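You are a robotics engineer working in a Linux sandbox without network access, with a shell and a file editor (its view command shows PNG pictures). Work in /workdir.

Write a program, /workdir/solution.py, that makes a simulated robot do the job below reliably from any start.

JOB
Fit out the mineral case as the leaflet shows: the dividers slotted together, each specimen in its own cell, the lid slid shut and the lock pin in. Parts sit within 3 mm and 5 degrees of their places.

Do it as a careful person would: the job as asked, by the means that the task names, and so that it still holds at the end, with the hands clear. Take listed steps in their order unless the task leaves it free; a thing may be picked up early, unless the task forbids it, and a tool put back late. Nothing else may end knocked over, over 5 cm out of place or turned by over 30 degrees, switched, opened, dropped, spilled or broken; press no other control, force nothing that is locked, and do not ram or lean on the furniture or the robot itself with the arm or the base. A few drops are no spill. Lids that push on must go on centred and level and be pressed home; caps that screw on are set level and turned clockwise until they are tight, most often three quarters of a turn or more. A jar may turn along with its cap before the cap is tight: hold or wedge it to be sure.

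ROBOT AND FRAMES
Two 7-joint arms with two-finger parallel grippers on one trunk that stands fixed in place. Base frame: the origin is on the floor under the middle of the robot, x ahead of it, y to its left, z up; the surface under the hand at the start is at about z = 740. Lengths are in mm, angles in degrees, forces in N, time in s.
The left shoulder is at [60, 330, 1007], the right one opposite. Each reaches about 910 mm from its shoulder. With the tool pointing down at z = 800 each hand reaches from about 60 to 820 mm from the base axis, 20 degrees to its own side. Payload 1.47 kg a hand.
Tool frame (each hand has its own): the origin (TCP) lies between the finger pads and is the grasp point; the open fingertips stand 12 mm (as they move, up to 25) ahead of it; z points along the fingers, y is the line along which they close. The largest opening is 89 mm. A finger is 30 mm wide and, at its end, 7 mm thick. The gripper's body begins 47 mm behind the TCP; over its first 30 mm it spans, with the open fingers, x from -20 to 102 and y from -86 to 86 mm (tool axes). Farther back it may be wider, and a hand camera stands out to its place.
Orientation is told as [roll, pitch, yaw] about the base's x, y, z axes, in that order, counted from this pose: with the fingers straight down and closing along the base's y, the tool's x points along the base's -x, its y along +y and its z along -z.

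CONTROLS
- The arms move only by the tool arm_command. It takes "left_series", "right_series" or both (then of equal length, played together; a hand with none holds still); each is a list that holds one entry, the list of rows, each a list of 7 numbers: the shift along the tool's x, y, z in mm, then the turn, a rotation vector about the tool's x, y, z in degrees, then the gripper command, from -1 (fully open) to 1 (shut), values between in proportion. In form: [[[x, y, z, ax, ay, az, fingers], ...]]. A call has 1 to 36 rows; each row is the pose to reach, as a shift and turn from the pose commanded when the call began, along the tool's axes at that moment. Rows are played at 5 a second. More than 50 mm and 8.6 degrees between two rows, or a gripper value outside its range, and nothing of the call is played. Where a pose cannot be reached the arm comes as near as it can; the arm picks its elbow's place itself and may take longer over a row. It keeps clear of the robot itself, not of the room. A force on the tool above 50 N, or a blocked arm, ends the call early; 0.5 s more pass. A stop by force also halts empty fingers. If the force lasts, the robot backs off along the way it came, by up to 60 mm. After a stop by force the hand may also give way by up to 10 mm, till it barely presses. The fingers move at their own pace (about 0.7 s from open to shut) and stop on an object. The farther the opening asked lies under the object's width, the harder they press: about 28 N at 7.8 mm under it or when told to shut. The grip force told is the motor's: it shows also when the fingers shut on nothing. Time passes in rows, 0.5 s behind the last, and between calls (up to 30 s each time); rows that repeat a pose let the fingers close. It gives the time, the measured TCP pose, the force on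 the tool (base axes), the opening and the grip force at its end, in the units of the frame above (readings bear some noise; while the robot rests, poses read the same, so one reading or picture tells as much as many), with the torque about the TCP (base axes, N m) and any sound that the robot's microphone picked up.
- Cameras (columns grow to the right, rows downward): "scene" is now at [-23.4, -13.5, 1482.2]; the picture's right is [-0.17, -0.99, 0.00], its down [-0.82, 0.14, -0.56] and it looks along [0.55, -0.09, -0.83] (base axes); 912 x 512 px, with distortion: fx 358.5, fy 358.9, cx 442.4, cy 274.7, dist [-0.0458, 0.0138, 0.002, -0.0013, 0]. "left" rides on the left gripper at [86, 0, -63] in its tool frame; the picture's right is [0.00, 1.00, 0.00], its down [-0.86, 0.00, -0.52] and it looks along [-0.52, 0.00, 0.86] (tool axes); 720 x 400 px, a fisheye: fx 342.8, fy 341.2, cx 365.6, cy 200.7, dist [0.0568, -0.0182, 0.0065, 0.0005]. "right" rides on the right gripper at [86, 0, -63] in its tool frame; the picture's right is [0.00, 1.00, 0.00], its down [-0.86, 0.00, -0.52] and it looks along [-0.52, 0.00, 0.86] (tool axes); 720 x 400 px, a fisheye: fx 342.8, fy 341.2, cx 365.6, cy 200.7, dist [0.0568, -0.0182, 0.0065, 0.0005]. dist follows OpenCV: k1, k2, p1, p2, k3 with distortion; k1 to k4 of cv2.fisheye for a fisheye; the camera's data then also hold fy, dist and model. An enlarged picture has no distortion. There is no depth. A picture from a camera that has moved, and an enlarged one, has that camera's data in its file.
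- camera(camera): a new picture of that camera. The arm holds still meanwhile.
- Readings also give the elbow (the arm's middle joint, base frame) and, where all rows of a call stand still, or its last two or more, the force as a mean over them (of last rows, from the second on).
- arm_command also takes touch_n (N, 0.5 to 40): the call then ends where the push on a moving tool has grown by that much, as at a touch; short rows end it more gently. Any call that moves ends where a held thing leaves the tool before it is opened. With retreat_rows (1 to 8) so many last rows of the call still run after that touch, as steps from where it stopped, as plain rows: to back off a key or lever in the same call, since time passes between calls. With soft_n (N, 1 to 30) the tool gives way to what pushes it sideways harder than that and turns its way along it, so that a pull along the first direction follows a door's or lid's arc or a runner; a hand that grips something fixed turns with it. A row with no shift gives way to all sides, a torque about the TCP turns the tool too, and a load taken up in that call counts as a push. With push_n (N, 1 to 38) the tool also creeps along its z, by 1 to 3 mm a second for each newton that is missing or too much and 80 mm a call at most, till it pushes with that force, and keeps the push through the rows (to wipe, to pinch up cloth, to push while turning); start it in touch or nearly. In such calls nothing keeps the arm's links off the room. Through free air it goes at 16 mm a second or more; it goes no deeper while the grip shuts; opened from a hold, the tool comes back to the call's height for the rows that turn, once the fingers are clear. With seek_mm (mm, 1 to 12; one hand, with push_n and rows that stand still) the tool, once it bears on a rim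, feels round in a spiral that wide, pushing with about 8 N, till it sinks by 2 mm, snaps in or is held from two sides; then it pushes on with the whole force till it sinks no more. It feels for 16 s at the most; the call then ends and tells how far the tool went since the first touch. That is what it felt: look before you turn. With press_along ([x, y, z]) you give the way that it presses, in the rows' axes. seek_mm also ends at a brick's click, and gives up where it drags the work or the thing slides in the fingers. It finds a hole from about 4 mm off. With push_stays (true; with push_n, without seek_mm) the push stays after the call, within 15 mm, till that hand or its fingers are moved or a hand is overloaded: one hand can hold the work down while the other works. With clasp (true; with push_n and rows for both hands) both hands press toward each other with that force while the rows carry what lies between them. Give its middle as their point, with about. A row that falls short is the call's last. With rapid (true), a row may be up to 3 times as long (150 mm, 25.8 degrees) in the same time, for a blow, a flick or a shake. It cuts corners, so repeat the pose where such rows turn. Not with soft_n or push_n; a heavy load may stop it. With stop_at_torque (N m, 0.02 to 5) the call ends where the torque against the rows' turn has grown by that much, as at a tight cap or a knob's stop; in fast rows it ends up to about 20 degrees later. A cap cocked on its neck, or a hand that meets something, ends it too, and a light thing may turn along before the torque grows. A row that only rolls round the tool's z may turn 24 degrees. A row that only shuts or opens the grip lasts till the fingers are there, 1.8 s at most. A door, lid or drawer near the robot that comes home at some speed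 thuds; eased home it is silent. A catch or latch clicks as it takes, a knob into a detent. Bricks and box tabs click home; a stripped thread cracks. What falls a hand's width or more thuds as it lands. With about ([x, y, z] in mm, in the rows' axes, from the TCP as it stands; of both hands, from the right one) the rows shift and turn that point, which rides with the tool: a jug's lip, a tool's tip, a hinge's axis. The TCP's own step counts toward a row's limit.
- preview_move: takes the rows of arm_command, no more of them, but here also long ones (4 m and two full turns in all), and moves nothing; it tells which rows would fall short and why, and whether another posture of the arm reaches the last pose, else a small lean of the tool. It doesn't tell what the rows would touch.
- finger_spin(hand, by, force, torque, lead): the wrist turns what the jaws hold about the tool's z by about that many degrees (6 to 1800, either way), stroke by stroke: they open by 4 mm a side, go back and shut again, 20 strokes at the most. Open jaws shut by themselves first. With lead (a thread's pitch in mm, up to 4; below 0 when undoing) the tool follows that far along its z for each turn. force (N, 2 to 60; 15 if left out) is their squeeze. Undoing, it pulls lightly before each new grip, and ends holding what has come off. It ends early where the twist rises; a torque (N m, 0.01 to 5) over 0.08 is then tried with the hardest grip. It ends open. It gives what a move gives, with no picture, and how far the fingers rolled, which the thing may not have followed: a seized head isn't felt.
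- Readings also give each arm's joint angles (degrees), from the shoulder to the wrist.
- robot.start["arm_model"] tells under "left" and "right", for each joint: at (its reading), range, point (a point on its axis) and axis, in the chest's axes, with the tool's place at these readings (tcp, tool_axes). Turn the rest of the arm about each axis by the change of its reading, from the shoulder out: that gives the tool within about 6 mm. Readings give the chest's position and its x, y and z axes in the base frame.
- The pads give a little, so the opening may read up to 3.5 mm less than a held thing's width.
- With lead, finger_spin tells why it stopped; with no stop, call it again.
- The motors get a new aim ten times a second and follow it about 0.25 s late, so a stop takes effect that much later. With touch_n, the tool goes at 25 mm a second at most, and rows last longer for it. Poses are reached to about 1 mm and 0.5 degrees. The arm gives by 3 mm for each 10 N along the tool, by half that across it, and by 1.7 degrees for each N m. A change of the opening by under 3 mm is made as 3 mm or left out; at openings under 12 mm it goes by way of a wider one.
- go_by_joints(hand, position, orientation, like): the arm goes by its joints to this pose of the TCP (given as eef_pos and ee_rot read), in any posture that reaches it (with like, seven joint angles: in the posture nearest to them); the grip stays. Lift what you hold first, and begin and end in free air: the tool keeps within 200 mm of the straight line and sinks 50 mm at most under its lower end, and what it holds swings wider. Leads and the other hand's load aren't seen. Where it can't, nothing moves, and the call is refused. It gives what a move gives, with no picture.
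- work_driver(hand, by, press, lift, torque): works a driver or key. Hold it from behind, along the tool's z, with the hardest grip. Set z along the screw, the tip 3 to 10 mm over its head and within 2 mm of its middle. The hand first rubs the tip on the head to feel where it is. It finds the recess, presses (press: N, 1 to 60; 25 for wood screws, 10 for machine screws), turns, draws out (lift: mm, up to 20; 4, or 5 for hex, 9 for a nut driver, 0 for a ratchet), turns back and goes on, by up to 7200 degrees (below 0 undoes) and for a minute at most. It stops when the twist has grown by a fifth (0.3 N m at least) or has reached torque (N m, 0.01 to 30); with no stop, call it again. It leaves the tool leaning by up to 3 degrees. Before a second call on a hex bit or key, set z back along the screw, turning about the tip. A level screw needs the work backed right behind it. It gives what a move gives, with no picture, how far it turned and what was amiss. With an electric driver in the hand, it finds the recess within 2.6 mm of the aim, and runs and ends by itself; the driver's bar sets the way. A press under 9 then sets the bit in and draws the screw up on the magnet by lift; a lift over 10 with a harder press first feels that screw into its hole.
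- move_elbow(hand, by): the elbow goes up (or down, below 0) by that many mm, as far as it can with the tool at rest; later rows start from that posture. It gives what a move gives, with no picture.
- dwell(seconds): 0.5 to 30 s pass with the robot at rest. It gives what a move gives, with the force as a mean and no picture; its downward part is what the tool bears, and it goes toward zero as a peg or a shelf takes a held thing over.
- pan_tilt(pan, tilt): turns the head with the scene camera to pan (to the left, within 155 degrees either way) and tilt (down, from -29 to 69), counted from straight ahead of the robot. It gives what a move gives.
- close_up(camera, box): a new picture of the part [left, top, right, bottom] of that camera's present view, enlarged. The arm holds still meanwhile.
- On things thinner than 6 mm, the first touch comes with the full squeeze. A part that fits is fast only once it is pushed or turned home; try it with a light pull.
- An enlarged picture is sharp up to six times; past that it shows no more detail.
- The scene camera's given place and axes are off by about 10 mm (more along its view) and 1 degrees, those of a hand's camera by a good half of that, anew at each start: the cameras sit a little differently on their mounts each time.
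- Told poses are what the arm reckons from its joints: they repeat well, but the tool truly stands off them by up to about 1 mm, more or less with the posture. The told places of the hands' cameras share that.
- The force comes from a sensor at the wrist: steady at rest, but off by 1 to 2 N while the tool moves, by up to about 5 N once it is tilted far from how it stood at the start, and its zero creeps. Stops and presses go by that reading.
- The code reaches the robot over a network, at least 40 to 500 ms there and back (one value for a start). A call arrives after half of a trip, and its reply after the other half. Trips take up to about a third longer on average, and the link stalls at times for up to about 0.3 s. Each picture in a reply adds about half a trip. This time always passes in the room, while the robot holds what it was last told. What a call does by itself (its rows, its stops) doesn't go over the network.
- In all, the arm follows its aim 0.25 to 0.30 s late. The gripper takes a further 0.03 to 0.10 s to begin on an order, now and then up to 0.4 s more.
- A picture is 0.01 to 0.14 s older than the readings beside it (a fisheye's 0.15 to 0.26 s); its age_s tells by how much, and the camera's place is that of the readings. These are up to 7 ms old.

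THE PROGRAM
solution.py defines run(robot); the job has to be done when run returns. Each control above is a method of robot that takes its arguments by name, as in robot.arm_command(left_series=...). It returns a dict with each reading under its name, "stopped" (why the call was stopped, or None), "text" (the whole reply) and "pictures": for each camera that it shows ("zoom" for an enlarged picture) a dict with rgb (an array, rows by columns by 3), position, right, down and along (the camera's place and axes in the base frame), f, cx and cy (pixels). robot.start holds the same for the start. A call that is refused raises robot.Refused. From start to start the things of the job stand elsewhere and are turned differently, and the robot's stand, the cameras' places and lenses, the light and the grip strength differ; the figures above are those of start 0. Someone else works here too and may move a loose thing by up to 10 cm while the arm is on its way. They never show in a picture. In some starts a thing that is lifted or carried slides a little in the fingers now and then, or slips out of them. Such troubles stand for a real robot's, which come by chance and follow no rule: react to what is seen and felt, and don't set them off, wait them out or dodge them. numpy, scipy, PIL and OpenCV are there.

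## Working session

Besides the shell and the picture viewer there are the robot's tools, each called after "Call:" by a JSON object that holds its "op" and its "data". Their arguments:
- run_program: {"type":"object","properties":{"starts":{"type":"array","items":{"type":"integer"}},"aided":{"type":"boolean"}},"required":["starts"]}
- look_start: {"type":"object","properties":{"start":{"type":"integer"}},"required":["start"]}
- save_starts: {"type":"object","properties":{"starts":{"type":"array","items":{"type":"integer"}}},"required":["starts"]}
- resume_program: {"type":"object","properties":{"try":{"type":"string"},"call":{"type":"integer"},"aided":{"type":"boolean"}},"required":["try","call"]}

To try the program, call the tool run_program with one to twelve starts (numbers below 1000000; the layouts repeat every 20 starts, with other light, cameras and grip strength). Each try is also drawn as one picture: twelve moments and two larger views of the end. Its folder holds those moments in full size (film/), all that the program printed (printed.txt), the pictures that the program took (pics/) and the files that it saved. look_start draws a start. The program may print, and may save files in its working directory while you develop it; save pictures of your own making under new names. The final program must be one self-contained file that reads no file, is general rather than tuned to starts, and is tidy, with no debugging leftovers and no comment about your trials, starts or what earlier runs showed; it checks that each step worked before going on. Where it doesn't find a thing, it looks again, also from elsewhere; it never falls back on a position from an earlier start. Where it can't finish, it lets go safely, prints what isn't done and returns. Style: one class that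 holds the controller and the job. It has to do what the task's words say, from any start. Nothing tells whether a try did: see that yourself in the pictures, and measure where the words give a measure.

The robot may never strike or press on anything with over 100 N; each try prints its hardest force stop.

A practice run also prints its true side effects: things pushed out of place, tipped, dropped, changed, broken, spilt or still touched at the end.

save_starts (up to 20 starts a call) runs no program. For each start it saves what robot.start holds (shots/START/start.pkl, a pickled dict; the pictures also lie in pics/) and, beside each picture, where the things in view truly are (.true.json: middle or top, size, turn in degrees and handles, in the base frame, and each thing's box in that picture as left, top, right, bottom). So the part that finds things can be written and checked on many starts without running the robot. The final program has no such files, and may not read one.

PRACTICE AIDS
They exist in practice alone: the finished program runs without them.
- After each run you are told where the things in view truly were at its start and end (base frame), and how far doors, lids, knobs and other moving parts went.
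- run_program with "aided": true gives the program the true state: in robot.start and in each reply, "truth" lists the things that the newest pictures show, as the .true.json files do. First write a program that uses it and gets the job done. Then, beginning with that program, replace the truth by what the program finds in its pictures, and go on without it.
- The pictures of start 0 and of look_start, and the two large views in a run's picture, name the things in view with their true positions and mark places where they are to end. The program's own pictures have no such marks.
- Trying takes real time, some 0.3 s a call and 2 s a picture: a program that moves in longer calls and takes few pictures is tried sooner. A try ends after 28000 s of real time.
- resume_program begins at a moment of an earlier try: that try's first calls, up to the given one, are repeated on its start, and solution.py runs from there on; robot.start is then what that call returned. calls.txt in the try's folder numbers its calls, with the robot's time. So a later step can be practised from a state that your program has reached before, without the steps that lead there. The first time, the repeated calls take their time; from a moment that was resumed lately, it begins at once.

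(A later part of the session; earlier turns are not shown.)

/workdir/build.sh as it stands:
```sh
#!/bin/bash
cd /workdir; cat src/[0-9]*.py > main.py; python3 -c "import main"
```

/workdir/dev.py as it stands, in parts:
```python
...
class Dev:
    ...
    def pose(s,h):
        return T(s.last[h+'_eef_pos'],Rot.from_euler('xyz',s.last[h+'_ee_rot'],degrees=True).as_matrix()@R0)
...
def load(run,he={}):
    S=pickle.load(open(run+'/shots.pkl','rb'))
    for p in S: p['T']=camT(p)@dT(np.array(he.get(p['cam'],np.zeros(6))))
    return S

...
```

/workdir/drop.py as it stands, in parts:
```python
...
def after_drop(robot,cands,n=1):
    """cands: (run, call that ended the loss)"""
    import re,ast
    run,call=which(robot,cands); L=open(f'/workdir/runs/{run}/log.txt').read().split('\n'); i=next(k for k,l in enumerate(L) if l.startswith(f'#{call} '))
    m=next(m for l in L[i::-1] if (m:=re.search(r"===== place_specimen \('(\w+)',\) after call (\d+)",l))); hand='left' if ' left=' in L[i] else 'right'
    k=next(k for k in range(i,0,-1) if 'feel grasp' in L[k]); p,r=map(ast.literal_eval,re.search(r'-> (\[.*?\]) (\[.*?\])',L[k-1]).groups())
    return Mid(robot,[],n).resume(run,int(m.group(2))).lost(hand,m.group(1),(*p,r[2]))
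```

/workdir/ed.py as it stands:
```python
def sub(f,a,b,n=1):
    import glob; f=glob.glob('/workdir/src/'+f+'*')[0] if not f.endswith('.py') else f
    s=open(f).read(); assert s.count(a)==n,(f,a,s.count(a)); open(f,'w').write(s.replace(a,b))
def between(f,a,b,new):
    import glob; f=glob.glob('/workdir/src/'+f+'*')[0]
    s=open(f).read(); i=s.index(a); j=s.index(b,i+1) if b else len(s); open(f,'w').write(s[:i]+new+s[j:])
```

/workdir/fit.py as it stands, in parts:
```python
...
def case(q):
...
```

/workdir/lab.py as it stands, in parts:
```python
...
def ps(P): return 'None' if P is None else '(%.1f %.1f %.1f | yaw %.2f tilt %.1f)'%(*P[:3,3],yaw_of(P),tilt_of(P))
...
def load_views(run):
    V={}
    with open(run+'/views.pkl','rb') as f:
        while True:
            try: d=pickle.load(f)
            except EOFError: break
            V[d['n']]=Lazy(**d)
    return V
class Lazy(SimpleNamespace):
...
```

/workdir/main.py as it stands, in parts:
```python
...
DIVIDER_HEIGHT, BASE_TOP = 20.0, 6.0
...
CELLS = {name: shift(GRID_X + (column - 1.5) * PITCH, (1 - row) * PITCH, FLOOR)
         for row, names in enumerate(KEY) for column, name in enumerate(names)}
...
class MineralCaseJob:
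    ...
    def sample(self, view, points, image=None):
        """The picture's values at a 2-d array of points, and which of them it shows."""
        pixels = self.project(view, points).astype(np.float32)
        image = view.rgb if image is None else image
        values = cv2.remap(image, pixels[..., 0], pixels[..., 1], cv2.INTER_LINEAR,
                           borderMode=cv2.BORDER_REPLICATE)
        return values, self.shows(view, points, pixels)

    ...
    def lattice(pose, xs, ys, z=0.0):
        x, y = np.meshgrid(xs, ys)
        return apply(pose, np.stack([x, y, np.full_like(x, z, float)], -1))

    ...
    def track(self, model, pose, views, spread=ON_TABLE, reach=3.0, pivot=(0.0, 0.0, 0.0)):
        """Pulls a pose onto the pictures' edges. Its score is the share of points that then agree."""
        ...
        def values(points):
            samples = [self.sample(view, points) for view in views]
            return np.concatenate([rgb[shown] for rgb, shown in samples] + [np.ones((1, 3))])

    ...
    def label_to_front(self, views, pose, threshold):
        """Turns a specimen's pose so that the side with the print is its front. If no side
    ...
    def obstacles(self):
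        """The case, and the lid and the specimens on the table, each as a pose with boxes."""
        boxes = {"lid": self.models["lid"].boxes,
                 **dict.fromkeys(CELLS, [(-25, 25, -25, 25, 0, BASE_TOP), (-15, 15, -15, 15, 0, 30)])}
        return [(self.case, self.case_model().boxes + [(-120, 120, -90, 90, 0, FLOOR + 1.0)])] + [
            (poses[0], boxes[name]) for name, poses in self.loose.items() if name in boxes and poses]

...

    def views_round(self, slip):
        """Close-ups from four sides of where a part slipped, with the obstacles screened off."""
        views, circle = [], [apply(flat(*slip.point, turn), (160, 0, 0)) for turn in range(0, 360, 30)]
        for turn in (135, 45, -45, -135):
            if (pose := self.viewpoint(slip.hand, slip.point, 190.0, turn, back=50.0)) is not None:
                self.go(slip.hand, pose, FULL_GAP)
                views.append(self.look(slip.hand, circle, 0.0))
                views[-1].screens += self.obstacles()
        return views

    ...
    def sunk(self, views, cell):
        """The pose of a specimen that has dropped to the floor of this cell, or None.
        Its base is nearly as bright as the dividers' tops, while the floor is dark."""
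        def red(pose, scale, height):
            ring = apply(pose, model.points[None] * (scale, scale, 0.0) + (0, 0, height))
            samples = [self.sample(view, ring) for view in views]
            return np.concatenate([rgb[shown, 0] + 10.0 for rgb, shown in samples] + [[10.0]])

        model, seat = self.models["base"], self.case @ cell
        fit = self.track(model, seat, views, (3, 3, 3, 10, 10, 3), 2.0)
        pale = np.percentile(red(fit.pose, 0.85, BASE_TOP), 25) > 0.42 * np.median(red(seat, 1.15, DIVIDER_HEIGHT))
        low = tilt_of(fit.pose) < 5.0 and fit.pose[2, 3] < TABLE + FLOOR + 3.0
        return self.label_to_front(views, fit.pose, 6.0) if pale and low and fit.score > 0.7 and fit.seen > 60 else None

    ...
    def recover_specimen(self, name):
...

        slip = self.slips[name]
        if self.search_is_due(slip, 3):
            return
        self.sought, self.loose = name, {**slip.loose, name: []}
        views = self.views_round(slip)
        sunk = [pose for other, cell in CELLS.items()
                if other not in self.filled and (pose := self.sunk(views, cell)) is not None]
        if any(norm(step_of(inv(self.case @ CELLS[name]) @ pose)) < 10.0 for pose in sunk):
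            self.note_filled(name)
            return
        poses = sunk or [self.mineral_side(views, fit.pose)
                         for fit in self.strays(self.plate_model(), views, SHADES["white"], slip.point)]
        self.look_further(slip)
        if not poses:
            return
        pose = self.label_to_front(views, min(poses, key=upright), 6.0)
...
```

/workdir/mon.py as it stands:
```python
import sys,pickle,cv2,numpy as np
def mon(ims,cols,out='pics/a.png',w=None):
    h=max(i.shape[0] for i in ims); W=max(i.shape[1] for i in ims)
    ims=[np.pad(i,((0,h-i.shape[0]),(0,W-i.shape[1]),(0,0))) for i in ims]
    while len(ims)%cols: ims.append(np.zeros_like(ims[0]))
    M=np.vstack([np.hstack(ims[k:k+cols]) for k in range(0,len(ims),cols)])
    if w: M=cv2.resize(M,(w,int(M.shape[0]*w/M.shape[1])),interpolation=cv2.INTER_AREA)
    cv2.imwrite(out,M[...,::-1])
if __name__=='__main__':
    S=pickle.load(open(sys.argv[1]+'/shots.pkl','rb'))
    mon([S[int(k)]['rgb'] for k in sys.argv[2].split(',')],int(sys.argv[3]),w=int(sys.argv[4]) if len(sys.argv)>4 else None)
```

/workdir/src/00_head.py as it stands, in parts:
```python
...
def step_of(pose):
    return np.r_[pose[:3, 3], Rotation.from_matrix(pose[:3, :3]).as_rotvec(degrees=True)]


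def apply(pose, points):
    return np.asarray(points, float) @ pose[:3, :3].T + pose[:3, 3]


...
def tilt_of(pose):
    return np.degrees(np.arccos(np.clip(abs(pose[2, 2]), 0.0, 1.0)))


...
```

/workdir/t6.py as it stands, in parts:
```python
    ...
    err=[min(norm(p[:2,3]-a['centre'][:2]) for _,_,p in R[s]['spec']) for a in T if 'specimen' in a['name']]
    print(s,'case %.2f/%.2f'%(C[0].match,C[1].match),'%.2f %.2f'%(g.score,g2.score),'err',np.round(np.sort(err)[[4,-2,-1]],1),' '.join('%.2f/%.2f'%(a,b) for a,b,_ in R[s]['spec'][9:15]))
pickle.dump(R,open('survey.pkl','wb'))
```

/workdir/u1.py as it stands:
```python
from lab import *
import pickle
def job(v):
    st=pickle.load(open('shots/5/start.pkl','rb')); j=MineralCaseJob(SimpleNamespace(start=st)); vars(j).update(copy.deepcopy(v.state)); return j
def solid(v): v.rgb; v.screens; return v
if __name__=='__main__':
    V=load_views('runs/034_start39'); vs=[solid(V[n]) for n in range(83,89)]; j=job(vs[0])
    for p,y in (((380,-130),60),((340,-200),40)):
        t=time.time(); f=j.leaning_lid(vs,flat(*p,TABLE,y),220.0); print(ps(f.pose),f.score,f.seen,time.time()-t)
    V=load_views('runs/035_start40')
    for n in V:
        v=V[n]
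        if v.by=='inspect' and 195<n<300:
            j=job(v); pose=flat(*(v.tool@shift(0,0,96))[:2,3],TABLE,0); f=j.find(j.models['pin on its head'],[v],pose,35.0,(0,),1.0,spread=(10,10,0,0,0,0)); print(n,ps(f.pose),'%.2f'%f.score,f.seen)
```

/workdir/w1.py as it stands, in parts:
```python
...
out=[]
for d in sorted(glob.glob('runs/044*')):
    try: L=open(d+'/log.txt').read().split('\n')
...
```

Call:
{"op": "run_program", "data": {"starts": [101,103,104,105,107,108]}}

```text
start 101: the program ran to its end; ended at 1117 s after 607 calls; force stops 0; side effects: none; picture: runs/055_start101/film.png
truly, at the start (base frame, mm): mineral case middle [599.0, -158.0, 765.0], turned -90.0 degrees; short divider middle [432.0, -458.0, 757.0], turned -98.0 degrees; short divider middle [462.0, -462.0, 757.0], turned -98.0 degrees; short divider middle [491.0, -466.0, 757.0], turned -98.0 degrees; long divider middle [521.0, -470.0, 757.0], turned -98.0 degrees; long divider middle [551.0, -474.0, 757.0], turned -98.0 degrees; pyrite specimen middle [580.0, 182.0, 755.0], turned 171.0 degrees; malachite specimen middle [455.0, -101.0, 755.0], turned 5.0 degrees; quartz specimen middle [615.0, 313.0, 755.0], turned -125.0 degrees; garnet specimen middle [774.0, -192.0, 753.0], turned -96.0 degrees; lapis specimen middle [777.0, -111.0, 754.0], turned 152.0 degrees; calcite specimen middle [673.0, 98.0, 753.0], turned -115.0 degrees; obsidian specimen middle [473.0, 194.0, 755.0], turned 81.0 degrees; sulphur specimen middle [433.0, -3.0, 755.0], turned -51.0 degrees; amethyst specimen middle [735.0, 324.0, 755.0], turned -173.0 degrees; galena specimen middle [750.0, 2.0, 754.0], turned -167.0 degrees
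truly, at the end (base frame, mm): mineral case middle [599.0, -158.0, 765.0], turned -90.0 degrees; short divider middle [599.0, -209.0, 757.0], turned 0.0 degrees; short divider middle [599.0, -100.0, 757.0], turned 0.0 degrees; short divider middle [599.0, -154.0, 757.0], turned 0.0 degrees; long divider middle [626.0, -155.0, 757.0], turned 90.0 degrees; long divider middle [571.0, -155.0, 757.0], turned 90.0 degrees; pyrite specimen middle [653.0, -74.0, 762.0], turned -91.0 degrees; malachite specimen middle [593.0, -119.0, 781.0], turned -58.0 degrees; quartz specimen middle [615.0, 313.0, 755.0], turned -125.0 degrees; garnet specimen middle [774.0, -192.0, 753.0], turned -96.0 degrees; lapis specimen middle [777.0, -111.0, 754.0], turned 152.0 degrees; calcite specimen middle [673.0, 98.0, 753.0], turned -115.0 degrees; obsidian specimen middle [473.0, 194.0, 755.0], turned 81.0 degrees; sulphur specimen middle [433.0, -3.0, 755.0], turned -51.0 degrees; amethyst specimen middle [735.0, 324.0, 755.0], turned -173.0 degrees; galena specimen middle [750.0, 2.0, 754.0], turned -167.0 degrees
place_specimen('pyrite',): it was lost on the way.
place_specimen('malachite',): it was lost on the way.
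place_specimen('malachite',): the fingers met something on their way down.
place_specimen('malachite',): the fingers missed it.
place_specimen('malachite',): the fingers missed it.
place_specimen('malachite',): it is nowhere to be seen within reach.
place_specimen('malachite',): the fingers missed it.
place_specimen('malachite',): the fingers missed it.
place_specimen('malachite',): the fingers missed it.
place_specimen('malachite',): it is nowhere to be seen within reach.
place_specimen('malachite',): the fingers missed it.
place_specimen('malachite',): the fingers missed it.
place_specimen('malachite',): the fingers missed it.
Not done: malachite, quartz, garnet, lapis, calcite, obsidian, sulphur, amethyst, galena, rhodonite, amazonite, the lid, the pin, taking the hands clear

start 103: the program ran to its end; ended at 2544 s after 1164 calls; force stops 0; side effects: none; picture: runs/055_start103/film.png
truly, at the start (base frame, mm): mineral case middle [434.0, -239.0, 765.0], turned -85.0 degrees; short divider middle [286.0, -504.0, 757.0], turned -94.0 degrees; short divider middle [315.0, -506.0, 757.0], turned -94.0 degrees; short divider middle [345.0, -508.0, 757.0], turned -94.0 degrees; long divider middle [375.0, -510.0, 757.0], turned -94.0 degrees; long divider middle [405.0, -512.0, 757.0], turned -94.0 degrees; pyrite specimen middle [467.0, 301.0, 755.0], turned -165.0 degrees; malachite specimen middle [263.0, 127.0, 755.0], turned 16.0 degrees; quartz specimen middle [550.0, 30.0, 755.0], turned -98.0 degrees; garnet specimen middle [586.0, -355.0, 753.0], turned -75.0 degrees; lapis specimen middle [270.0, -162.0, 754.0], turned 93.0 degrees; calcite specimen middle [440.0, 2.0, 753.0], turned -67.0 degrees; obsidian specimen middle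 [357.0, 105.0, 755.0], turned -49.0 degrees; sulphur specimen middle [334.0, -50.0, 755.0], turned -81.0 degrees; amethyst specimen middle [264.0, 43.0, 755.0], turned -28.0 degrees; galena specimen middle [538.0, 211.0, 754.0], turned 28.0 degrees
truly, at the end (base frame, mm): mineral case middle [435.0, -239.0, 765.0], turned -86.0 degrees; short divider middle [439.0, -289.0, 757.0], turned 4.0 degrees; short divider middle [430.0, -182.0, 757.0], turned 4.0 degrees; short divider middle [435.0, -235.0, 757.0], turned 4.0 degrees; long divider middle [408.0, -238.0, 757.0], turned 94.0 degrees; long divider middle [462.0, -233.0, 757.0], turned 94.0 degrees; pyrite specimen middle [482.0, -151.0, 762.0], turned -86.0 degrees; malachite specimen middle [487.0, -205.0, 762.0], turned -86.0 degrees; quartz specimen middle [491.0, -259.0, 762.0], turned -85.0 degrees; garnet specimen middle [498.0, -310.0, 781.0], turned -54.0 degrees; lapis specimen middle [270.0, -162.0, 754.0], turned 93.0 degrees; calcite specimen middle [440.0, 2.0, 753.0], turned -67.0 degrees; obsidian specimen middle [357.0, 105.0, 755.0], turned -49.0 degrees; sulphur specimen middle [334.0, -50.0, 755.0], turned -81.0 degrees; amethyst specimen middle [264.0, 43.0, 755.0], turned -28.0 degrees; galena specimen middle [538.0, 211.0, 754.0], turned 28.0 degrees
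place_specimen('pyrite',): it was lost on the way.
place_specimen('pyrite',): the fingers missed it.
place_specimen('quartz',): it was lost on the way.
place_specimen('quartz',): the fingers missed it.
place_specimen('quartz',): the fingers missed it.
place_specimen('quartz',): the fingers missed it.
place_specimen('quartz',): it is nowhere to be seen within reach.
place_specimen('quartz',): the fingers missed it.
place_specimen('quartz',): the fingers missed it.
place_specimen('quartz',): the fingers missed it.
place_specimen('quartz',): it is nowhere to be seen within reach.
place_specimen('quartz',): the fingers missed it.
place_specimen('quartz',): the fingers missed it.
place_specimen('garnet',): it was lost on the way.
place_specimen('garnet',): it is nowhere to be seen within reach.
place_specimen('garnet',): it is nowhere to be seen within reach.
place_specimen('garnet',): the fingers missed it.
place_specimen('garnet',): the fingers missed it.
place_specimen('garnet',): the fingers missed it.
place_specimen('garnet',): it is nowhere to be seen within reach.
place_specimen('garnet',): the fingers missed it.
place_specimen('garnet',): the fingers missed it.
place_specimen('garnet',): the fingers missed it.
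place_specimen('garnet',): it is nowhere to be seen within reach.
place_specimen('garnet',): the fingers missed it.
Not done: garnet, lapis, calcite, obsidian, sulphur, amethyst, galena, rhodonite, amazonite, the lid, the pin, taking the hands clear

start 104: the program ran to its end; ended at 1225 s after 614 calls; force stops 0; side effects: none; picture: runs/055_start104/film.png
truly, at the start (base frame, mm): mineral case middle [403.0, -202.0, 765.0], turned -102.0 degrees; short divider middle [287.0, -451.0, 757.0], turned -101.0 degrees; short divider middle [317.0, -457.0, 757.0], turned -101.0 degrees; short divider middle [346.0, -462.0, 757.0], turned -101.0 degrees; long divider middle [376.0, -468.0, 757.0], turned -101.0 degrees; long divider middle [405.0, -474.0, 757.0], turned -101.0 degrees; pyrite specimen middle [355.0, 186.0, 755.0], turned -115.0 degrees; malachite specimen middle [311.0, 100.0, 755.0], turned -85.0 degrees; quartz specimen middle [321.0, 305.0, 755.0], turned -127.0 degrees; garnet specimen middle [435.0, 132.0, 753.0], turned 81.0 degrees; lapis specimen middle [418.0, -19.0, 754.0], turned -15.0 degrees; calcite specimen middle [516.0, 74.0, 753.0], turned -123.0 degrees; obsidian specimen middle [414.0, 317.0, 755.0], turned 68.0 degrees; sulphur specimen middle [609.0, 11.0, 755.0], turned -180.0 degrees; amethyst specimen middle [532.0, 218.0, 755.0], turned 49.0 degrees; galena specimen middle [634.0, -104.0, 754.0], turned -143.0 degrees
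truly, at the end (base frame, mm): mineral case middle [402.0, -202.0, 765.0], turned -102.0 degrees; short divider middle [414.0, -146.0, 757.0], turned -12.0 degrees; short divider middle [402.0, -198.0, 757.0], turned 168.0 degrees; short divider middle [391.0, -252.0, 757.0], turned -12.0 degrees; long divider middle [375.0, -193.0, 757.0], turned 78.0 degrees; long divider middle [429.0, -204.0, 757.0], turned 78.0 degrees; pyrite specimen middle [471.0, -134.0, 771.0], turned -102.0 degrees; malachite specimen middle [311.0, 100.0, 755.0], turned -85.0 degrees; quartz specimen middle [321.0, 305.0, 755.0], turned -127.0 degrees; garnet specimen middle [435.0, 132.0, 753.0], turned 81.0 degrees; lapis specimen middle [418.0, -19.0, 754.0], turned -15.0 degrees; calcite specimen middle [516.0, 74.0, 753.0], turned -123.0 degrees; obsidian specimen middle [414.0, 317.0, 755.0], turned 68.0 degrees; sulphur specimen middle [609.0, 11.0, 755.0], turned -180.0 degrees; amethyst specimen middle [532.0, 218.0, 755.0], turned 49.0 degrees; galena specimen middle [634.0, -104.0, 754.0], turned -143.0 degrees
seat_divider(2,): it was lost on the way.
place_specimen('pyrite',): it was lost on the way.
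place_specimen('pyrite',): the fingers missed it.
place_specimen('pyrite',): the fingers missed it.
place_specimen('pyrite',): the fingers missed it.
place_specimen('pyrite',): it is nowhere to be seen within reach.
place_specimen('pyrite',): the fingers missed it.
place_specimen('pyrite',): the fingers met something on their way down.
place_specimen('pyrite',): the fingers missed it.
place_specimen('pyrite',): it is nowhere to be seen within reach.
place_specimen('pyrite',): the fingers missed it.
place_specimen('pyrite',): the fingers missed it.
place_specimen('pyrite',): the fingers met something on their way down.
Not done: pyrite, malachite, quartz, garnet, lapis, calcite, obsidian, sulphur, amethyst, galena, rhodonite, amazonite, the lid, the pin, taking the hands clear

start 105: the program ran to its end; ended at 3090 s after 1489 calls; force stops 0; side effects: none; picture: runs/055_start105/film.png
truly, at the start (base frame, mm): mineral case middle [495.0, -158.0, 765.0], turned -90.0 degrees; short divider middle [340.0, -445.0, 757.0], turned -90.0 degrees; short divider middle [370.0, -445.0, 757.0], turned -90.0 degrees; short divider middle [400.0, -445.0, 757.0], turned -90.0 degrees; long divider middle [430.0, -445.0, 757.0], turned -90.0 degrees; long divider middle [460.0, -445.0, 757.0], turned -90.0 degrees; pyrite specimen middle [460.0, 305.0, 755.0], turned -23.0 degrees; malachite specimen middle [637.0, 327.0, 755.0], turned 160.0 degrees; quartz specimen middle [585.0, 217.0, 755.0], turned -55.0 degrees; garnet specimen middle [339.0, -52.0, 753.0], turned -101.0 degrees; lapis specimen middle [504.0, 65.0, 754.0], turned -87.0 degrees; calcite specimen middle [582.0, 128.0, 753.0], turned -125.0 degrees; obsidian specimen middle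 [363.0, 296.0, 755.0], turned 169.0 degrees; sulphur specimen middle [343.0, 95.0, 755.0], turned -174.0 degrees; amethyst specimen middle [470.0, 224.0, 755.0], turned -56.0 degrees; galena specimen middle [632.0, -140.0, 754.0], turned 172.0 degrees
truly, at the end (base frame, mm): mineral case middle [493.0, -159.0, 765.0], turned -89.0 degrees; short divider middle [494.0, -210.0, 757.0], turned 1.0 degrees; short divider middle [492.0, -102.0, 757.0], turned 1.0 degrees; short divider middle [493.0, -156.0, 757.0], turned 1.0 degrees; long divider middle [466.0, -157.0, 757.0], turned 91.0 degrees; long divider middle [520.0, -156.0, 757.0], turned 91.0 degrees; pyrite specimen middle [547.0, -75.0, 762.0], turned -89.0 degrees; malachite specimen middle [546.0, -128.0, 762.0], turned -90.0 degrees; quartz specimen middle [547.0, -182.0, 762.0], turned -89.0 degrees; garnet specimen middle [548.0, -237.0, 760.0], turned -90.0 degrees; lapis specimen middle [492.0, -76.0, 761.0], turned -89.0 degrees; calcite specimen middle [493.0, -130.0, 760.0], turned -90.0 degrees; obsidian specimen middle [495.0, -185.0, 762.0], turned -89.0 degrees; sulphur specimen middle [494.0, -238.0, 762.0], turned -89.0 degrees; amethyst specimen middle [438.0, -76.0, 762.0], turned -89.0 degrees; galena specimen middle [438.0, -130.0, 761.0], turned -88.0 degrees
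place_specimen('pyrite',): it was lost on the way.
place_specimen('malachite',): it was lost on the way.
place_specimen('quartz',): it was lost on the way.
place_specimen('quartz',): the fingers missed it.
place_specimen('garnet',): it was lost on the way.
place_specimen('garnet',): the fingers met something on their way down.
place_specimen('garnet',): the right hand did not get there.
place_specimen('garnet',): the fingers missed it.
place_specimen('lapis',): it was lost on the way.
place_specimen('obsidian',): it was lost on the way.
place_specimen('obsidian',): it is nowhere to be seen within reach.
place_specimen('obsidian',): it is nowhere to be seen within reach.
place_specimen('obsidian',): the fingers missed it.
place_specimen('obsidian',): the fingers met something on their way down.
place_specimen('obsidian',): the fingers met something on their way down.
place_specimen('obsidian',): it is nowhere to be seen within reach.
place_specimen('obsidian',): the fingers missed it.
place_specimen('obsidian',): the fingers missed it.
place_specimen('obsidian',): the fingers met something on their way down.
place_specimen('obsidian',): it is nowhere to be seen within reach.
place_specimen('sulphur',): it was lost on the way.
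place_specimen('amethyst',): it was lost on the way.
place_specimen('amethyst',): it is nowhere to be seen within reach.
place_specimen('galena',): it was lost on the way.
place_specimen('rhodonite',): it was lost on the way.
place_specimen('amazonite',): it was lost on the way.
Not done: the lid, the pin, taking the hands clear

start 107: the program ran to its end; ended at 1903 s after 981 calls; force stops 0; side effects: none; picture: runs/055_start107/film.png
truly, at the start (base frame, mm): mineral case middle [545.0, -262.0, 765.0], turned -27.0 degrees; short divider middle [395.0, -527.0, 757.0], turned -94.0 degrees; short divider middle [425.0, -529.0, 757.0], turned -94.0 degrees; short divider middle [455.0, -531.0, 757.0], turned -94.0 degrees; long divider middle [484.0, -533.0, 757.0], turned -94.0 degrees; long divider middle [514.0, -536.0, 757.0], turned -94.0 degrees; pyrite specimen middle [616.0, 162.0, 755.0], turned -6.0 degrees; malachite specimen middle [436.0, 286.0, 755.0], turned 89.0 degrees; quartz specimen middle [601.0, 86.0, 755.0], turned 129.0 degrees; garnet specimen middle [520.0, 278.0, 753.0], turned 59.0 degrees; lapis specimen middle [493.0, 22.0, 754.0], turned -28.0 degrees; calcite specimen middle [638.0, 3.0, 753.0], turned -68.0 degrees; obsidian specimen middle [375.0, 187.0, 755.0], turned 24.0 degrees; sulphur specimen middle [332.0, -205.0, 755.0], turned -8.0 degrees; amethyst specimen middle [469.0, 137.0, 755.0], turned 83.0 degrees; galena specimen middle [424.0, -56.0, 754.0], turned -103.0 degrees
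truly, at the end (base frame, mm): mineral case middle [546.0, -259.0, 765.0], turned -28.0 degrees; short divider middle [590.0, -283.0, 757.0], turned 62.0 degrees; short divider middle [495.0, -232.0, 757.0], turned 62.0 degrees; short divider middle [542.0, -258.0, 757.0], turned 62.0 degrees; long divider middle [529.0, -282.0, 757.0], turned -28.0 degrees; long divider middle [555.0, -234.0, 757.0], turned -28.0 degrees; pyrite specimen middle [497.0, -173.0, 762.0], turned -29.0 degrees; malachite specimen middle [544.0, -197.0, 762.0], turned -28.0 degrees; quartz specimen middle [593.0, -222.0, 762.0], turned -28.0 degrees; garnet specimen middle [640.0, -249.0, 760.0], turned -28.0 degrees; lapis specimen middle [504.0, -97.0, 754.0], turned -11.0 degrees; calcite specimen middle [638.0, 3.0, 753.0], turned -68.0 degrees; obsidian specimen middle [375.0, 187.0, 755.0], turned 24.0 degrees; sulphur specimen middle [332.0, -205.0, 755.0], turned -8.0 degrees; amethyst specimen middle [469.0, 137.0, 755.0], turned 83.0 degrees; galena specimen middle [424.0, -56.0, 754.0], turned -103.0 degrees
place_specimen('pyrite',): it was lost on the way.
place_specimen('pyrite',): the fingers met something on their way down.
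place_specimen('pyrite',): the fingers missed it.
place_specimen('pyrite',): the fingers met something on their way down.
place_specimen('malachite',): it was lost on the way.
place_specimen('quartz',): it was lost on the way.
place_specimen('quartz',): the fingers missed it.
place_specimen('garnet',): the fingers missed it.
place_specimen('garnet',): it was lost on the way.
place_specimen('lapis',): it was lost on the way.
place_specimen('lapis',): the fingers missed it.
place_specimen('lapis',): the fingers missed it.
place_specimen('lapis',): the fingers missed it.
place_specimen('lapis',): it is nowhere to be seen within reach.
place_specimen('lapis',): the fingers missed it.
place_specimen('lapis',): the fingers missed it.
place_specimen('lapis',): the fingers missed it.
place_specimen('lapis',): it is nowhere to be seen within reach.
place_specimen('lapis',): it is nowhere to be seen within reach.
place_specimen('lapis',): the fingers missed it.
place_specimen('lapis',): the fingers missed it.
Not done: lapis, calcite, obsidian, sulphur, amethyst, galena, rhodonite, amazonite, the lid, the pin, taking the hands clear

start 108: the program ran to its end; ended at 3313 s after 1402 calls; force stops 0; side effects: none; picture: runs/055_start108/film.png
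truly, at the start (base frame, mm): mineral case middle [536.0, -159.0, 765.0], turned -87.0 degrees; short divider middle [390.0, -427.0, 757.0], turned -103.0 degrees; short divider middle [419.0, -434.0, 757.0], turned -103.0 degrees; short divider middle [448.0, -441.0, 757.0], turned -103.0 degrees; long divider middle [477.0, -447.0, 757.0], turned -103.0 degrees; long divider middle [507.0, -454.0, 757.0], turned -103.0 degrees; pyrite specimen middle [427.0, 339.0, 755.0], turned 51.0 degrees; malachite specimen middle [670.0, 235.0, 755.0], turned -96.0 degrees; quartz specimen middle [656.0, 312.0, 755.0], turned 118.0 degrees; garnet specimen middle [696.0, -135.0, 753.0], turned -154.0 degrees; lapis specimen middle [389.0, -33.0, 754.0], turned 174.0 degrees; calcite specimen middle [675.0, 22.0, 753.0], turned -66.0 degrees; obsidian specimen middle [560.0, 83.0, 755.0], turned -103.0 degrees; sulphur specimen middle [393.0, 231.0, 755.0], turned -100.0 degrees; amethyst specimen middle [469.0, 130.0, 755.0], turned -30.0 degrees; galena specimen middle [491.0, 215.0, 754.0], turned -135.0 degrees
truly, at the end (base frame, mm): mineral case middle [536.0, -158.0, 765.0], turned -88.0 degrees; short divider middle [538.0, -209.0, 757.0], turned 2.0 degrees; short divider middle [536.0, -155.0, 757.0], turned 2.0 degrees; short divider middle [534.0, -101.0, 757.0], turned 2.0 degrees; long divider middle [509.0, -155.0, 757.0], turned 92.0 degrees; long divider middle [564.0, -154.0, 757.0], turned 92.0 degrees; pyrite specimen middle [588.0, -72.0, 762.0], turned -88.0 degrees; malachite specimen middle [589.0, -126.0, 762.0], turned -88.0 degrees; quartz specimen middle [590.0, -179.0, 762.0], turned -87.0 degrees; garnet specimen middle [593.0, -234.0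, 760.0], turned -88.0 degrees; lapis specimen middle [534.0, -74.0, 761.0], turned -88.0 degrees; calcite specimen middle [536.0, -127.0, 760.0], turned -89.0 degrees; obsidian specimen middle [536.0, -183.0, 762.0], turned -88.0 degrees; sulphur specimen middle [539.0, -236.0, 762.0], turned -89.0 degrees; amethyst specimen middle [480.0, -76.0, 762.0], turned -88.0 degrees; galena specimen middle [482.0, -130.0, 761.0], turned -89.0 degrees
place_specimen('malachite',): it was lost on the way.
place_specimen('malachite',): the fingers missed it.
place_specimen('malachite',): the fingers missed it.
place_specimen('quartz',): it was lost on the way.
place_specimen('garnet',): it was lost on the way.
place_specimen('garnet',): it is nowhere to be seen within reach.
place_specimen('lapis',): it was lost on the way.
place_specimen('lapis',): the fingers missed it.
place_specimen('lapis',): the fingers missed it.
place_specimen('lapis',): the fingers missed it.
place_specimen('lapis',): it is nowhere to be seen within reach.
place_specimen('lapis',): the fingers missed it.
place_specimen('lapis',): the fingers missed it.
place_specimen('lapis',): the fingers missed it.
place_specimen('lapis',): it is nowhere to be seen within reach.
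place_specimen('lapis',): the fingers missed it.
place_specimen('calcite',): it was lost on the way.
place_specimen('obsidian',): it was lost on the way.
place_specimen('sulphur',): it was lost on the way.
place_specimen('galena',): it was lost on the way.
place_specimen('galena',): it was lost on the way.
place_specimen('rhodonite',): it was lost on the way.
place_specimen('amazonite',): it was lost on the way.
place_specimen('amazonite',): the fingers met something on their way down.
place_specimen('amazonite',): the amazonite is not upright yet.
Not done: the lid, the pin, taking the hands clear
```

```bash
cd /workdir; for r in 101 104 107; do echo "## $r"; grep -E -B1 "TROUBLE the fingers missed|PLAN|ROAM" runs/055_start$r/log.txt | grep -E "PLAN|ROAM|=3 " | sed -E 's/^#([0-9]+).* (F\[[^]]*\]).* gap ([0-9.]+) .*/     #\1 \2 gap \3/' | cut -c1-170 | head -12; done
```

```text
## 101
   ROAM [514. 137. 740.] 0.80/400 [459. 110. 744.] [  1.  -0. -42.];
   PLAN right open 35 at [ 0. -0. 21.] z[-0.  0. -1.] y[-0. -1.  0.] tip 0 tilt 1 hind [0, 0, 0, 22] in case (23.7 -0.3 3.6 | yaw 89.40 tilt 1.2)
   PLAN right open 33 at [ 0.  0. 21.] z[ 0.  0. -1.] y[-1.  0.  0.] tip 0 tilt 2 hind [0, 0, 0, 9] in case (23.7 -0.2 4.3 | yaw 90.46 tilt 1.7)
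     #263 F[-0.1, 0.1, 0.1] gap 0.0
   PLAN right open 35 at [ 0. -0. 21.] z[-0.  0. -1.] y[-0. -1.  0.] tip 0 tilt 1 hind [0, 0, 0, 15] in case (23.3 0.1 4.0 | yaw 90.34 tilt 1.3)
     #294 F[0.0, 0.3, 0.0] gap 0.0
   PLAN right open 33 at [ 0.  0. 21.] z[ 0.  0. -1.] y[-1.  0.  0.] tip 0 tilt 0 hind [0, 0, 0, 0] in case (23.4 -0.3 4.0 | yaw 89.83 tilt 0.4)
     #395 F[0.1, 0.2, 0.0] gap 0.0
   PLAN right open 35 at [-4.  0. 22.] z[-0.3  0.  -1. ] y[-0. -1.  0.] tip 0 tilt 15 hind [0, 0, 4, 24] in case (23.5 0.0 4.1 | yaw 90.18 tilt 1.1)
     #426 F[0.3, 0.3, 0.0] gap 0.0
   PLAN right open 40 at [-5.  5. 25.] z[-0.4  0.4 -0.9] y[0.7 0.7 0. ] tip 0 tilt 28 hind [0, 0, 9, 14] in case (23.9 -0.1 4.5 | yaw 90.34 tilt 2.5)
     #457 F[0.4, 0.4, 0.1] gap 0.0
## 104
   ROAM [ 318. -450.  740.] 0.86/586 [ 284. -451.  757.] [ -90.    0. -100.]; 0.84/596 [ 343. -462.  757.] [ -90.    0. -100.]; 0.77/595 [ 305. -455.  756.] [   0.    0. 
   ROAM [ 318. -450.  740.] 0.87/587 [ 341. -462.  758.] [ -90.    0. -101.]; 0.84/595 [ 304. -455.  756.] [   0.    0. -100.]; 0.61/638 [ 343. -462.  777.] [  79.    0. 
   PLAN right open 31 at [ 0.  0. 21.] z[ 0.  0. -1.] y[0. 1. 0.] tip 0 tilt 3 hind [0, 0, 0, 9] in case (-30.4 -0.2 4.5 | yaw 0.06 tilt 3.3)
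     #244 F[0.0, -0.4, -0.5] gap 0.0
   PLAN right open 31 at [ 0. -0. 21.] z[-0.  0. -1.] y[-0. -1.  0.] tip 0 tilt 1 hind [0, 0, 0, 0] in case (-29.8 -0.3 5.3 | yaw 89.86 tilt 1.0)
     #275 F[-0.1, -0.2, 0.2] gap 0.0
   PLAN right open 35 at [ 6. -0. 25.] z[ 0.5 -0.  -0.9] y[-0. -1.  0.] tip 0 tilt 28 hind [0, 0, 3, 15] in case (-29.9 0.0 5.2 | yaw 90.05 tilt 2.0)
     #306 F[-0.3, 0.1, 0.1] gap 0.0
   PLAN right open 35 at [ 6.  0. 25.] z[ 0.5  0.  -0.9] y[0. 1. 0.] tip 0 tilt 30 hind [0, 0, 3, 9] in case (-30.0 -0.0 5.1 | yaw -89.89 tilt 0.4)
     #391 F[-0.8, -0.6, -0.4] gap 0.0
   PLAN right open 35 at [ 4. -0. 22.] z[ 0.3 -0.  -1. ] y[-0. -1.  0.] tip 0 tilt 15 hind [0, 0, 1, 22] in case (-29.7 -0.2 5.1 | yaw -179.85 tilt 1.8)
   PLAN right open 31 at [ 0. -0. 21.] z[-0.  0. -1.] y[-0. -1.  0.] tip 0 tilt 2 hind [0, 0, 0, 0] in case (-29.8 -0.0 5.2 | yaw 90.39 tilt 2.3)
## 107
   PLAN right open 37 at [ 0.  0. 21.] z[-0. -0. -1.] y[ 1. -0.  0.] tip 0 tilt 0 hind [0, 27, 27, 29] in case (-31.0 -0.9 0.0 | yaw 0.31 tilt 0.0)
   PLAN right open 33 at [ 0.  0. 21.] z[-0. -0. -1.] y[ 1. -0.  0.] tip 0 tilt 2 hind [0, 0, 0, 6] in case (-31.5 -0.2 4.5 | yaw -89.56 tilt 2.3)
     #216 F[-0.1, 0.5, -0.2] gap 0.0
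   PLAN right open 33 at [-0. -9. 21.] z[ 0.  0. -1.] y[-1.  0.  0.] tip 0 tilt 0 hind [0, 20, 40, 38] in case (-30.7 0.4 0.0 | yaw 179.56 tilt 0.0)
   ROAM [422. 119. 740.] 0.81/400 [415.  90. 744.] [  2.   2. -44.];
   PLAN right open 30 at [ 0.  0. 21.] z[ 0.  0. -1.] y[0. 1. 0.] tip 0 tilt 2 hind [0, 0, 0, 15] in case (-30.5 -0.1 3.9 | yaw -90.54 tilt 2.3)
     #390 F[-0.3, 0.8, -0.3] gap 0.0
   ROAM [ 518. -246.  740.] 0.78/315 [ 576. -216.  771.] [ 4. -3. 75.];
   PLAN right open 46 at [ 0.  0. 16.] z[ 0.  0. -1.] y[-1.  0.  0.] tip 0 tilt 4 hind [0, 0, 0, 0] in case (5.8 54.3 26.6 | yaw 13.26 tilt 4.5)
     #461 F[0.2, -0.6, -0.3] gap 0.0
   ROAM [538. 157. 740.] 0.73/400 [542. 140. 744.] [   2.    1. -109.];
   PLAN right open 31 at [ 0. -0. 21.] z[-0.  0. -1.] y[-0. -1.  0.] tip 0 tilt 1 hind [0, 0, 0, 0] in case (-30.6 -0.4 4.5 | yaw 90.11 tilt 1.3)
```

```bash
cd /workdir && cat > w10.py <<'EOF'
from u1 import *
from mon import mon
import glob
rows=[]
for run in sorted(glob.glob('runs/055*'))+sorted(glob.glob('runs/044*')):
    V=load_views(run); L=[v for v in V.values() if v.by=='views_round' and v.step and v.step[0]=='place_specimen']; G=[]
    for v in L:
        if G and v.n-G[-1][-1].n<8: G[-1].append(v)
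        else: G.append([v])
    seen=set()
    for g in G:
        if g[0].step in seen or len(g)<2: continue
        seen.add(g[0].step)
        vs=[solid(Lazy(**vars(v))) for v in g]; j=job(vs[0]); filled=j.filled; j.seated=5; model=j.models['base']
        for n,cell in CELLS.items():
            j.filled=[m for m in filled if m!=n]
            for v in vs: v.screens=v.screens[:1]+j.obstacles()[:1]
            seat=j.case@cell; fit=j.track(model,seat,vs,(3,3,3,10,10,3),2.0)
            if not(fit.score>0.6 and fit.seen>60 and tilt_of(fit.pose)<5 and fit.pose[2,3]<750): 
                if n in filled and fit.seen>60: print('miss',run,n,'%.2f'%fit.score,fit.seen,ps(fit.pose))
                continue
            def col(r,z):
                pts=apply(seat,model.points[None]*(r,r,0)+(0,0,z)); return np.vstack([rgb[s]+10 for rgb,s in(j.sample(v,pts) for v in vs)]+[[[10,10,10]]])
            a,b=col(0.85,1.0),col(1.15,20)
            v=min(vs,key=lambda v:norm((j.eye(v)-seat)[:2,3])+1000*(1-j.sample(v,j.lattice(seat,[-27,27],[-27,27],45))[1].mean()))
            im=j.sample(v,j.lattice(seat,np.arange(-35,35,0.7),-np.arange(-35,35,0.7),10.0))[0].astype(np.uint8)
            rows.append((n in filled,np.percentile(a,25,axis=0)/np.median(b,0),np.median(a,0)/np.median(b,0),len(a),fit.score,fit.pose[2,3]-747,im))
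pickle.dump(rows,open('/tmp/sunk.pkl','wb'))
for f in(True,False):
    R=[r for r in rows if r[0]==f]; print(f,len(R))
    for k,nm in((1,'p25'),(2,'med')):
        for c in(0,2): print(' ',nm,'RGB'[c],np.percentile([r[k][c] for r in R],[0,2,10,50,90,95,98,100]).round(2))
    for k,nm in((3,'n'),(4,'score'),(5,'dz')): print(' ',nm,np.percentile([r[k] for r in R],[0,2,10,50,90,95,98,100]).round(2))
R=sorted([r for r in rows if not r[0]],key=lambda r:-r[2][2])[:14]+sorted([r for r in rows if r[0]],key=lambda r:r[2][2])[:14]
mon([cv2.putText(r[6].copy(),'%.2f %.2f'%(r[2][2],r[1][2]),(2,12),0,0.45,(0,255,255),1) for r in R],14)
EOF
python3 w10.py
```

```text
miss runs/055_start105 malachite 0.60 238 (544.7 -127.8 749.5 | yaw -92.07 tilt 5.1)
miss runs/055_start105 obsidian 0.64 146 (494.0 -182.7 745.7 | yaw -92.49 tilt 8.3)
miss runs/055_start105 obsidian 0.94 126 (493.7 -182.5 745.6 | yaw -88.44 tilt 5.7)
miss runs/055_start105 obsidian 0.48 148 (494.4 -184.2 748.9 | yaw -88.92 tilt 6.3)
miss runs/055_start108 quartz 0.96 85 (590.4 -178.8 747.1 | yaw -87.73 tilt 5.3)
miss runs/044_start110 garnet 0.90 194 (610.6 -139.9 744.9 | yaw 100.39 tilt 7.5)
miss runs/044_start116 obsidian 1.00 78 (521.9 -117.3 745.5 | yaw -179.19 tilt 5.1)
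True 212
  p25 R [0.05 0.05 0.06 0.07 1.   1.   1.   1.  ]
  p25 B [0.08 0.09 0.11 0.13 1.   1.   1.   1.  ]
  med R [0.05 0.05 0.06 0.07 1.   1.   1.   1.  ]
  med B [0.08 0.09 0.11 0.13 1.   1.   1.   1.  ]
  n [1. 1. 1. 1. 1. 1. 1. 1.]
  score [0.64 0.77 0.88 0.99 1.   1.   1.   1.  ]
  dz [-1.65 -0.77 -0.45 -0.04  0.5   0.75  1.02  1.52]
False 160
  p25 R [0.05 0.05 0.06 0.07 1.   1.   1.   1.  ]
  p25 B [0.08 0.09 0.1  0.13 1.   1.   1.   1.  ]
  med R [0.05 0.05 0.06 0.07 1.   1.   1.   1.  ]
  med B [0.08 0.09 0.1  0.13 1.   1.   1.   1.  ]
  n [1. 1. 1. 1. 1. 1. 1. 1.]
  score [0.6  0.62 0.65 0.77 0.93 0.99 1.   1.  ]
  dz [-4.74 -4.08 -3.55 -1.95 -0.12  0.63  1.4   2.79]
```

View /workdir/pics/a.png

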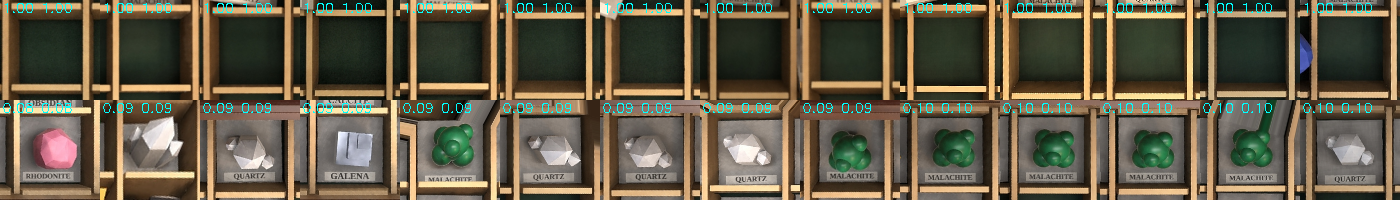

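```bash
cd /workdir && sed -n 70,78p src/30_camera.py; sed -i 's/col(0.85,1.0),col(1.15,20)/col(0.8,4.0),col(1.15,22.5)/' w10.py; python3 w10.py | grep -v miss
```

```text
    def shows(self, view, points, pixels, border=3.0):
        """Which points lie in the picture and not behind its screens, each a pose with boxes."""
        size = np.array(view.rgb.shape[1::-1])
        shown = ((pixels > border) & (pixels < size - 1 - border)).all(-1)
        for pose, boxes in view.screens:
            shown[shown] = ~self.hidden(apply(inv(pose), points[shown]), apply(inv(pose), self.eye(view)[:3, 3]),
                                        boxes, -1.0)
        return shown

True 212
  p25 R [0.28 0.31 0.4  0.56 0.71 0.73 0.77 0.84]
  p25 B [0.4  0.52 0.59 0.74 0.93 0.97 1.   1.24]
  med R [0.43 0.49 0.54 0.64 0.78 0.8  0.86 0.9 ]
  med B [0.64 0.69 0.76 0.89 1.05 1.09 1.12 1.3 ]
  n [213.   401.64 558.2  813.   881.   911.9  931.68 949.  ]
  score [0.64 0.77 0.88 0.99 1.   1.   1.   1.  ]
  dz [-1.65 -0.77 -0.45 -0.04  0.5   0.75  1.02  1.52]
False 160
  p25 R [0.15 0.15 0.16 0.18 0.23 0.26 0.48 0.57]
  p25 B [0.25 0.25 0.27 0.31 0.39 0.42 0.67 0.78]
  med R [0.16 0.17 0.18 0.21 0.26 0.29 0.57 0.67]
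  med B [0.28 0.29 0.3  0.34 0.43 0.48 0.8  0.88]
  n [ 327.    350.8   575.6   846.    925.4   937.    948.28 1017.  ]
  score [0.6  0.62 0.65 0.77 0.93 0.99 1.   1.  ]
  dz [-4.74 -4.08 -3.55 -1.95 -0.12  0.63  1.4   2.79]
```

View /workdir/pics/a.png

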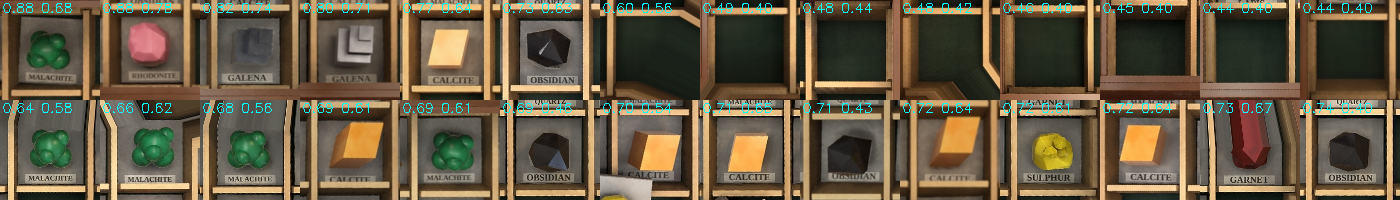

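```bash
cd /workdir && python3 -c "
import pickle,numpy as np
R=pickle.load(open('/tmp/sunk.pkl','rb')); print(np.sort([r[2][0] for r in R if not r[0]])[-14:].round(2),np.sort([r[2][0] for r in R if r[0]])[:6].round(2))"
cat > /tmp/e.py <<'EOF'
from ed import *
between('60','        def red(pose','        return self.label_to_front(views, fit.pose, 6.0) if pale','''        def red(scale, height):
            ring = apply(seat, model.points[None] * (scale, scale, 0.0) + (0, 0, height))
            values = np.concatenate([rgb[shown, 0] for rgb, shown in (self.sample(view, ring) for view in views)])
            return np.median(values) + 10.0 if len(values) > 100 else np.nan

        model, seat = self.models["base"], self.case @ cell
        fit = self.track(model, seat, views, (3, 3, 3, 10, 10, 3), 2.0)
        pale = red(0.8, 4.0) > 0.42 * red(1.15, DIVIDER_HEIGHT + 2.5)
        low = tilt_of(fit.pose) < 9.0 and abs(fit.pose[2, 3] - seat[2, 3]) < 3.0
''')
sub('80','@ pose)) < 10.0 for pose in sunk','@ pose)) < 12.0 for pose in sunk')
EOF
PYTHONPATH=. python3 /tmp/e.py && ./build.sh; cat > w12.py <<'EOF'
from u1 import *
from mon import mon
import glob
ims=[]
for run in sorted(glob.glob('runs/055*'))+['runs/051_start109']:
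    V=load_views(run); L=[v for v in V.values() if v.by=='views_round' and v.step and v.step[0]=='place_specimen']; G=[]
    for v in L:
        if G and v.n-G[-1][-1].n<8: G[-1].append(v)
        else: G.append([v])
    seen=set()
    for g in G:
        if g[0].step in seen or len(g)<2: continue
        seen.add(g[0].step); vs=[solid(Lazy(**vars(v))) for v in g]; j=job(vs[0])
        for v in vs: v.screens=v.screens[:1]+j.obstacles()
        for n,cell in CELLS.items():
            if n not in j.filled and (p:=j.sunk(vs,cell)) is not None: print(run,g[0].step[1],n,step_of(inv(j.case@cell)@p).round(1))
EOF
python3 w12.py; for r in 101 103 104 105 107 108; do grep -A8 "PLAN" runs/055_start$r/log.txt | grep -E "PLAN|TROUBLE|feel grasp left ([5-9]|[1-9][0-9])\." | tr '\n' ' ' | sed 's/   PLAN/\n/g; s/    feel grasp//g' | grep -vE "in case \([-0-9.]+ [-0-9.]+ [0-5]\.[0-9] " | grep -E "TROUBLE| left [0-9]" | cut -c1-200; done
```

```text
[0.27 0.27 0.28 0.28 0.29 0.29 0.29 0.38 0.49 0.57 0.57 0.58 0.61 0.67] [0.43 0.46 0.46 0.47 0.48 0.49]
runs/055_start105 ('malachite',) malachite [-0.  -0.8 -0.  -1.2 -0.2 -2.6]
runs/055_start105 ('galena',) galena [ 0.7 -0.  -0.3 -0.9  0.6  1.1]
runs/055_start105 ('rhodonite',) rhodonite [ 1.1  1.5 -0.4 -1.4 -1.1  0.7]
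runs/055_start108 ('obsidian',) obsidian [ 1.  -1.7  0.6 -0.8  0.9 -0.1]
 right open 31 at [-6.  0. 20.] z[-0.5  0.  -0.9] y[0. 1. 0.] tip 0 tilt 1 hind [0, 0, 0, 0] in case (-74.3 52.9 17.9 | yaw 0.28 tilt 29.4) left 14.3 
 right open 26 at [-6.  0. 25.] z[-0.5  0.  -0.9] y[0. 1. 0.] tip 0 tilt 29 hind [0, 0, 0, 1] in case (26.3 -2.9 7.9 | yaw -0.19 tilt 1.9)    TROUBLE the fingers missed it 
 right open 30 at [ 6.  0. 25.] z[ 0.5  0.  -0.9] y[0. 1. 0.] tip 0 tilt 32 hind [0, 0, 5, 6] in case (26.2 -2.8 7.7 | yaw -0.61 tilt 3.1)    TROUBLE the fingers missed it 
 right open 49 at [ 0.  0. 21.] z[ 0.  0. -1.] y[-0.7  0.7  0. ] tip 0 tilt 2 hind [0, 0, 2, 11] in case (21.5 2.7 9.5 | yaw -179.71 tilt 2.4)    TROUBLE the fingers missed it 
 right open 40 at [-5.  5. 25.] z[-0.4  0.4 -0.9] y[0.7 0.7 0. ] tip 0 tilt 32 hind [0, 0, 3, 9] in case (-29.9 0.0 6.2 | yaw 89.99 tilt 2.4) left 7.5 left 8.6 
 right open 35 at [-6.  0. 20.] z[-0.5  0.  -0.9] y[0. 1. 0.] tip 0 tilt 2 hind [0, 0, 0, 14] in case (-76.5 52.6 17.7 | yaw 1.08 tilt 28.1) left 15.2 
 right open 42 at [ 0.  0. 16.] z[ 0.  0. -1.] y[0. 1. 0.] tip 0 tilt 0 hind [0, 0, 0, 0] in case (82.1 -5.2 31.3 | yaw -89.88 tilt 0.1)    TROUBLE the fingers missed it 
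 right open 33 at [-0. -6. 20.] z[-0.  -0.5 -0.9] y[ 1. -0.  0.] tip 0 tilt 10 hind [0, 0, 0, 12] in case (-84.3 -34.6 21.8 | yaw 0.24 tilt 40.2) left 14.8 
 right open 33 at [-0. -6. 20.] z[-0.  -0.5 -0.9] y[ 1. -0.  0.] tip 0 tilt 6 hind [0, 0, 9, 11] in case (-84.5 -37.6 20.1 | yaw -0.02 tilt 35.8) left 14.9 
 right open 35 at [ 6.  0. 25.] z[ 0.5  0.  -0.9] y[0. 1. 0.] tip 0 tilt 32 hind [0, 0, 7, 9] in case (-31.6 -0.7 6.0 | yaw -89.96 tilt 1.7)    TROUBLE the fingers missed it 
 right open 31 at [ 0.  0. 21.] z[ 0.  0. -1.] y[0. 1. 0.] tip 0 tilt 3 hind [0, 0, 0, 0] in case (-29.1 0.2 7.9 | yaw 0.08 tilt 2.9)    TROUBLE the fingers missed it 
 right open 17 at [20.  0.  3.] z[-1.  0. -0.] y[-0.  0.  1.] tip 45 tilt 33 hind [0, 0, 0, 0] in case (-31.4 -54.3 30.6 | yaw 172.01 tilt 57.5)    TROUBLE it was lost on the way 
 right open 28 at [ 6. -0. 20.] z[ 0.5 -0.  -0.9] y[-0. -1.  0.] tip 0 tilt 3 hind [0, 0, 3, 9] in case (-42.5 -54.1 19.4 | yaw -4.91 tilt 33.1) left 15.0 left 14.7 
 right open 57 at [-9.  0.  3.] z[ 0.2 -0.   1. ] y[-0. -1.  0.] tip 120 tilt 10 hind [0, 13, 16, 28] in case (82.8 -40.8 37.1 | yaw -0.39 tilt 0.1) left 10.4 left 10.2 
```

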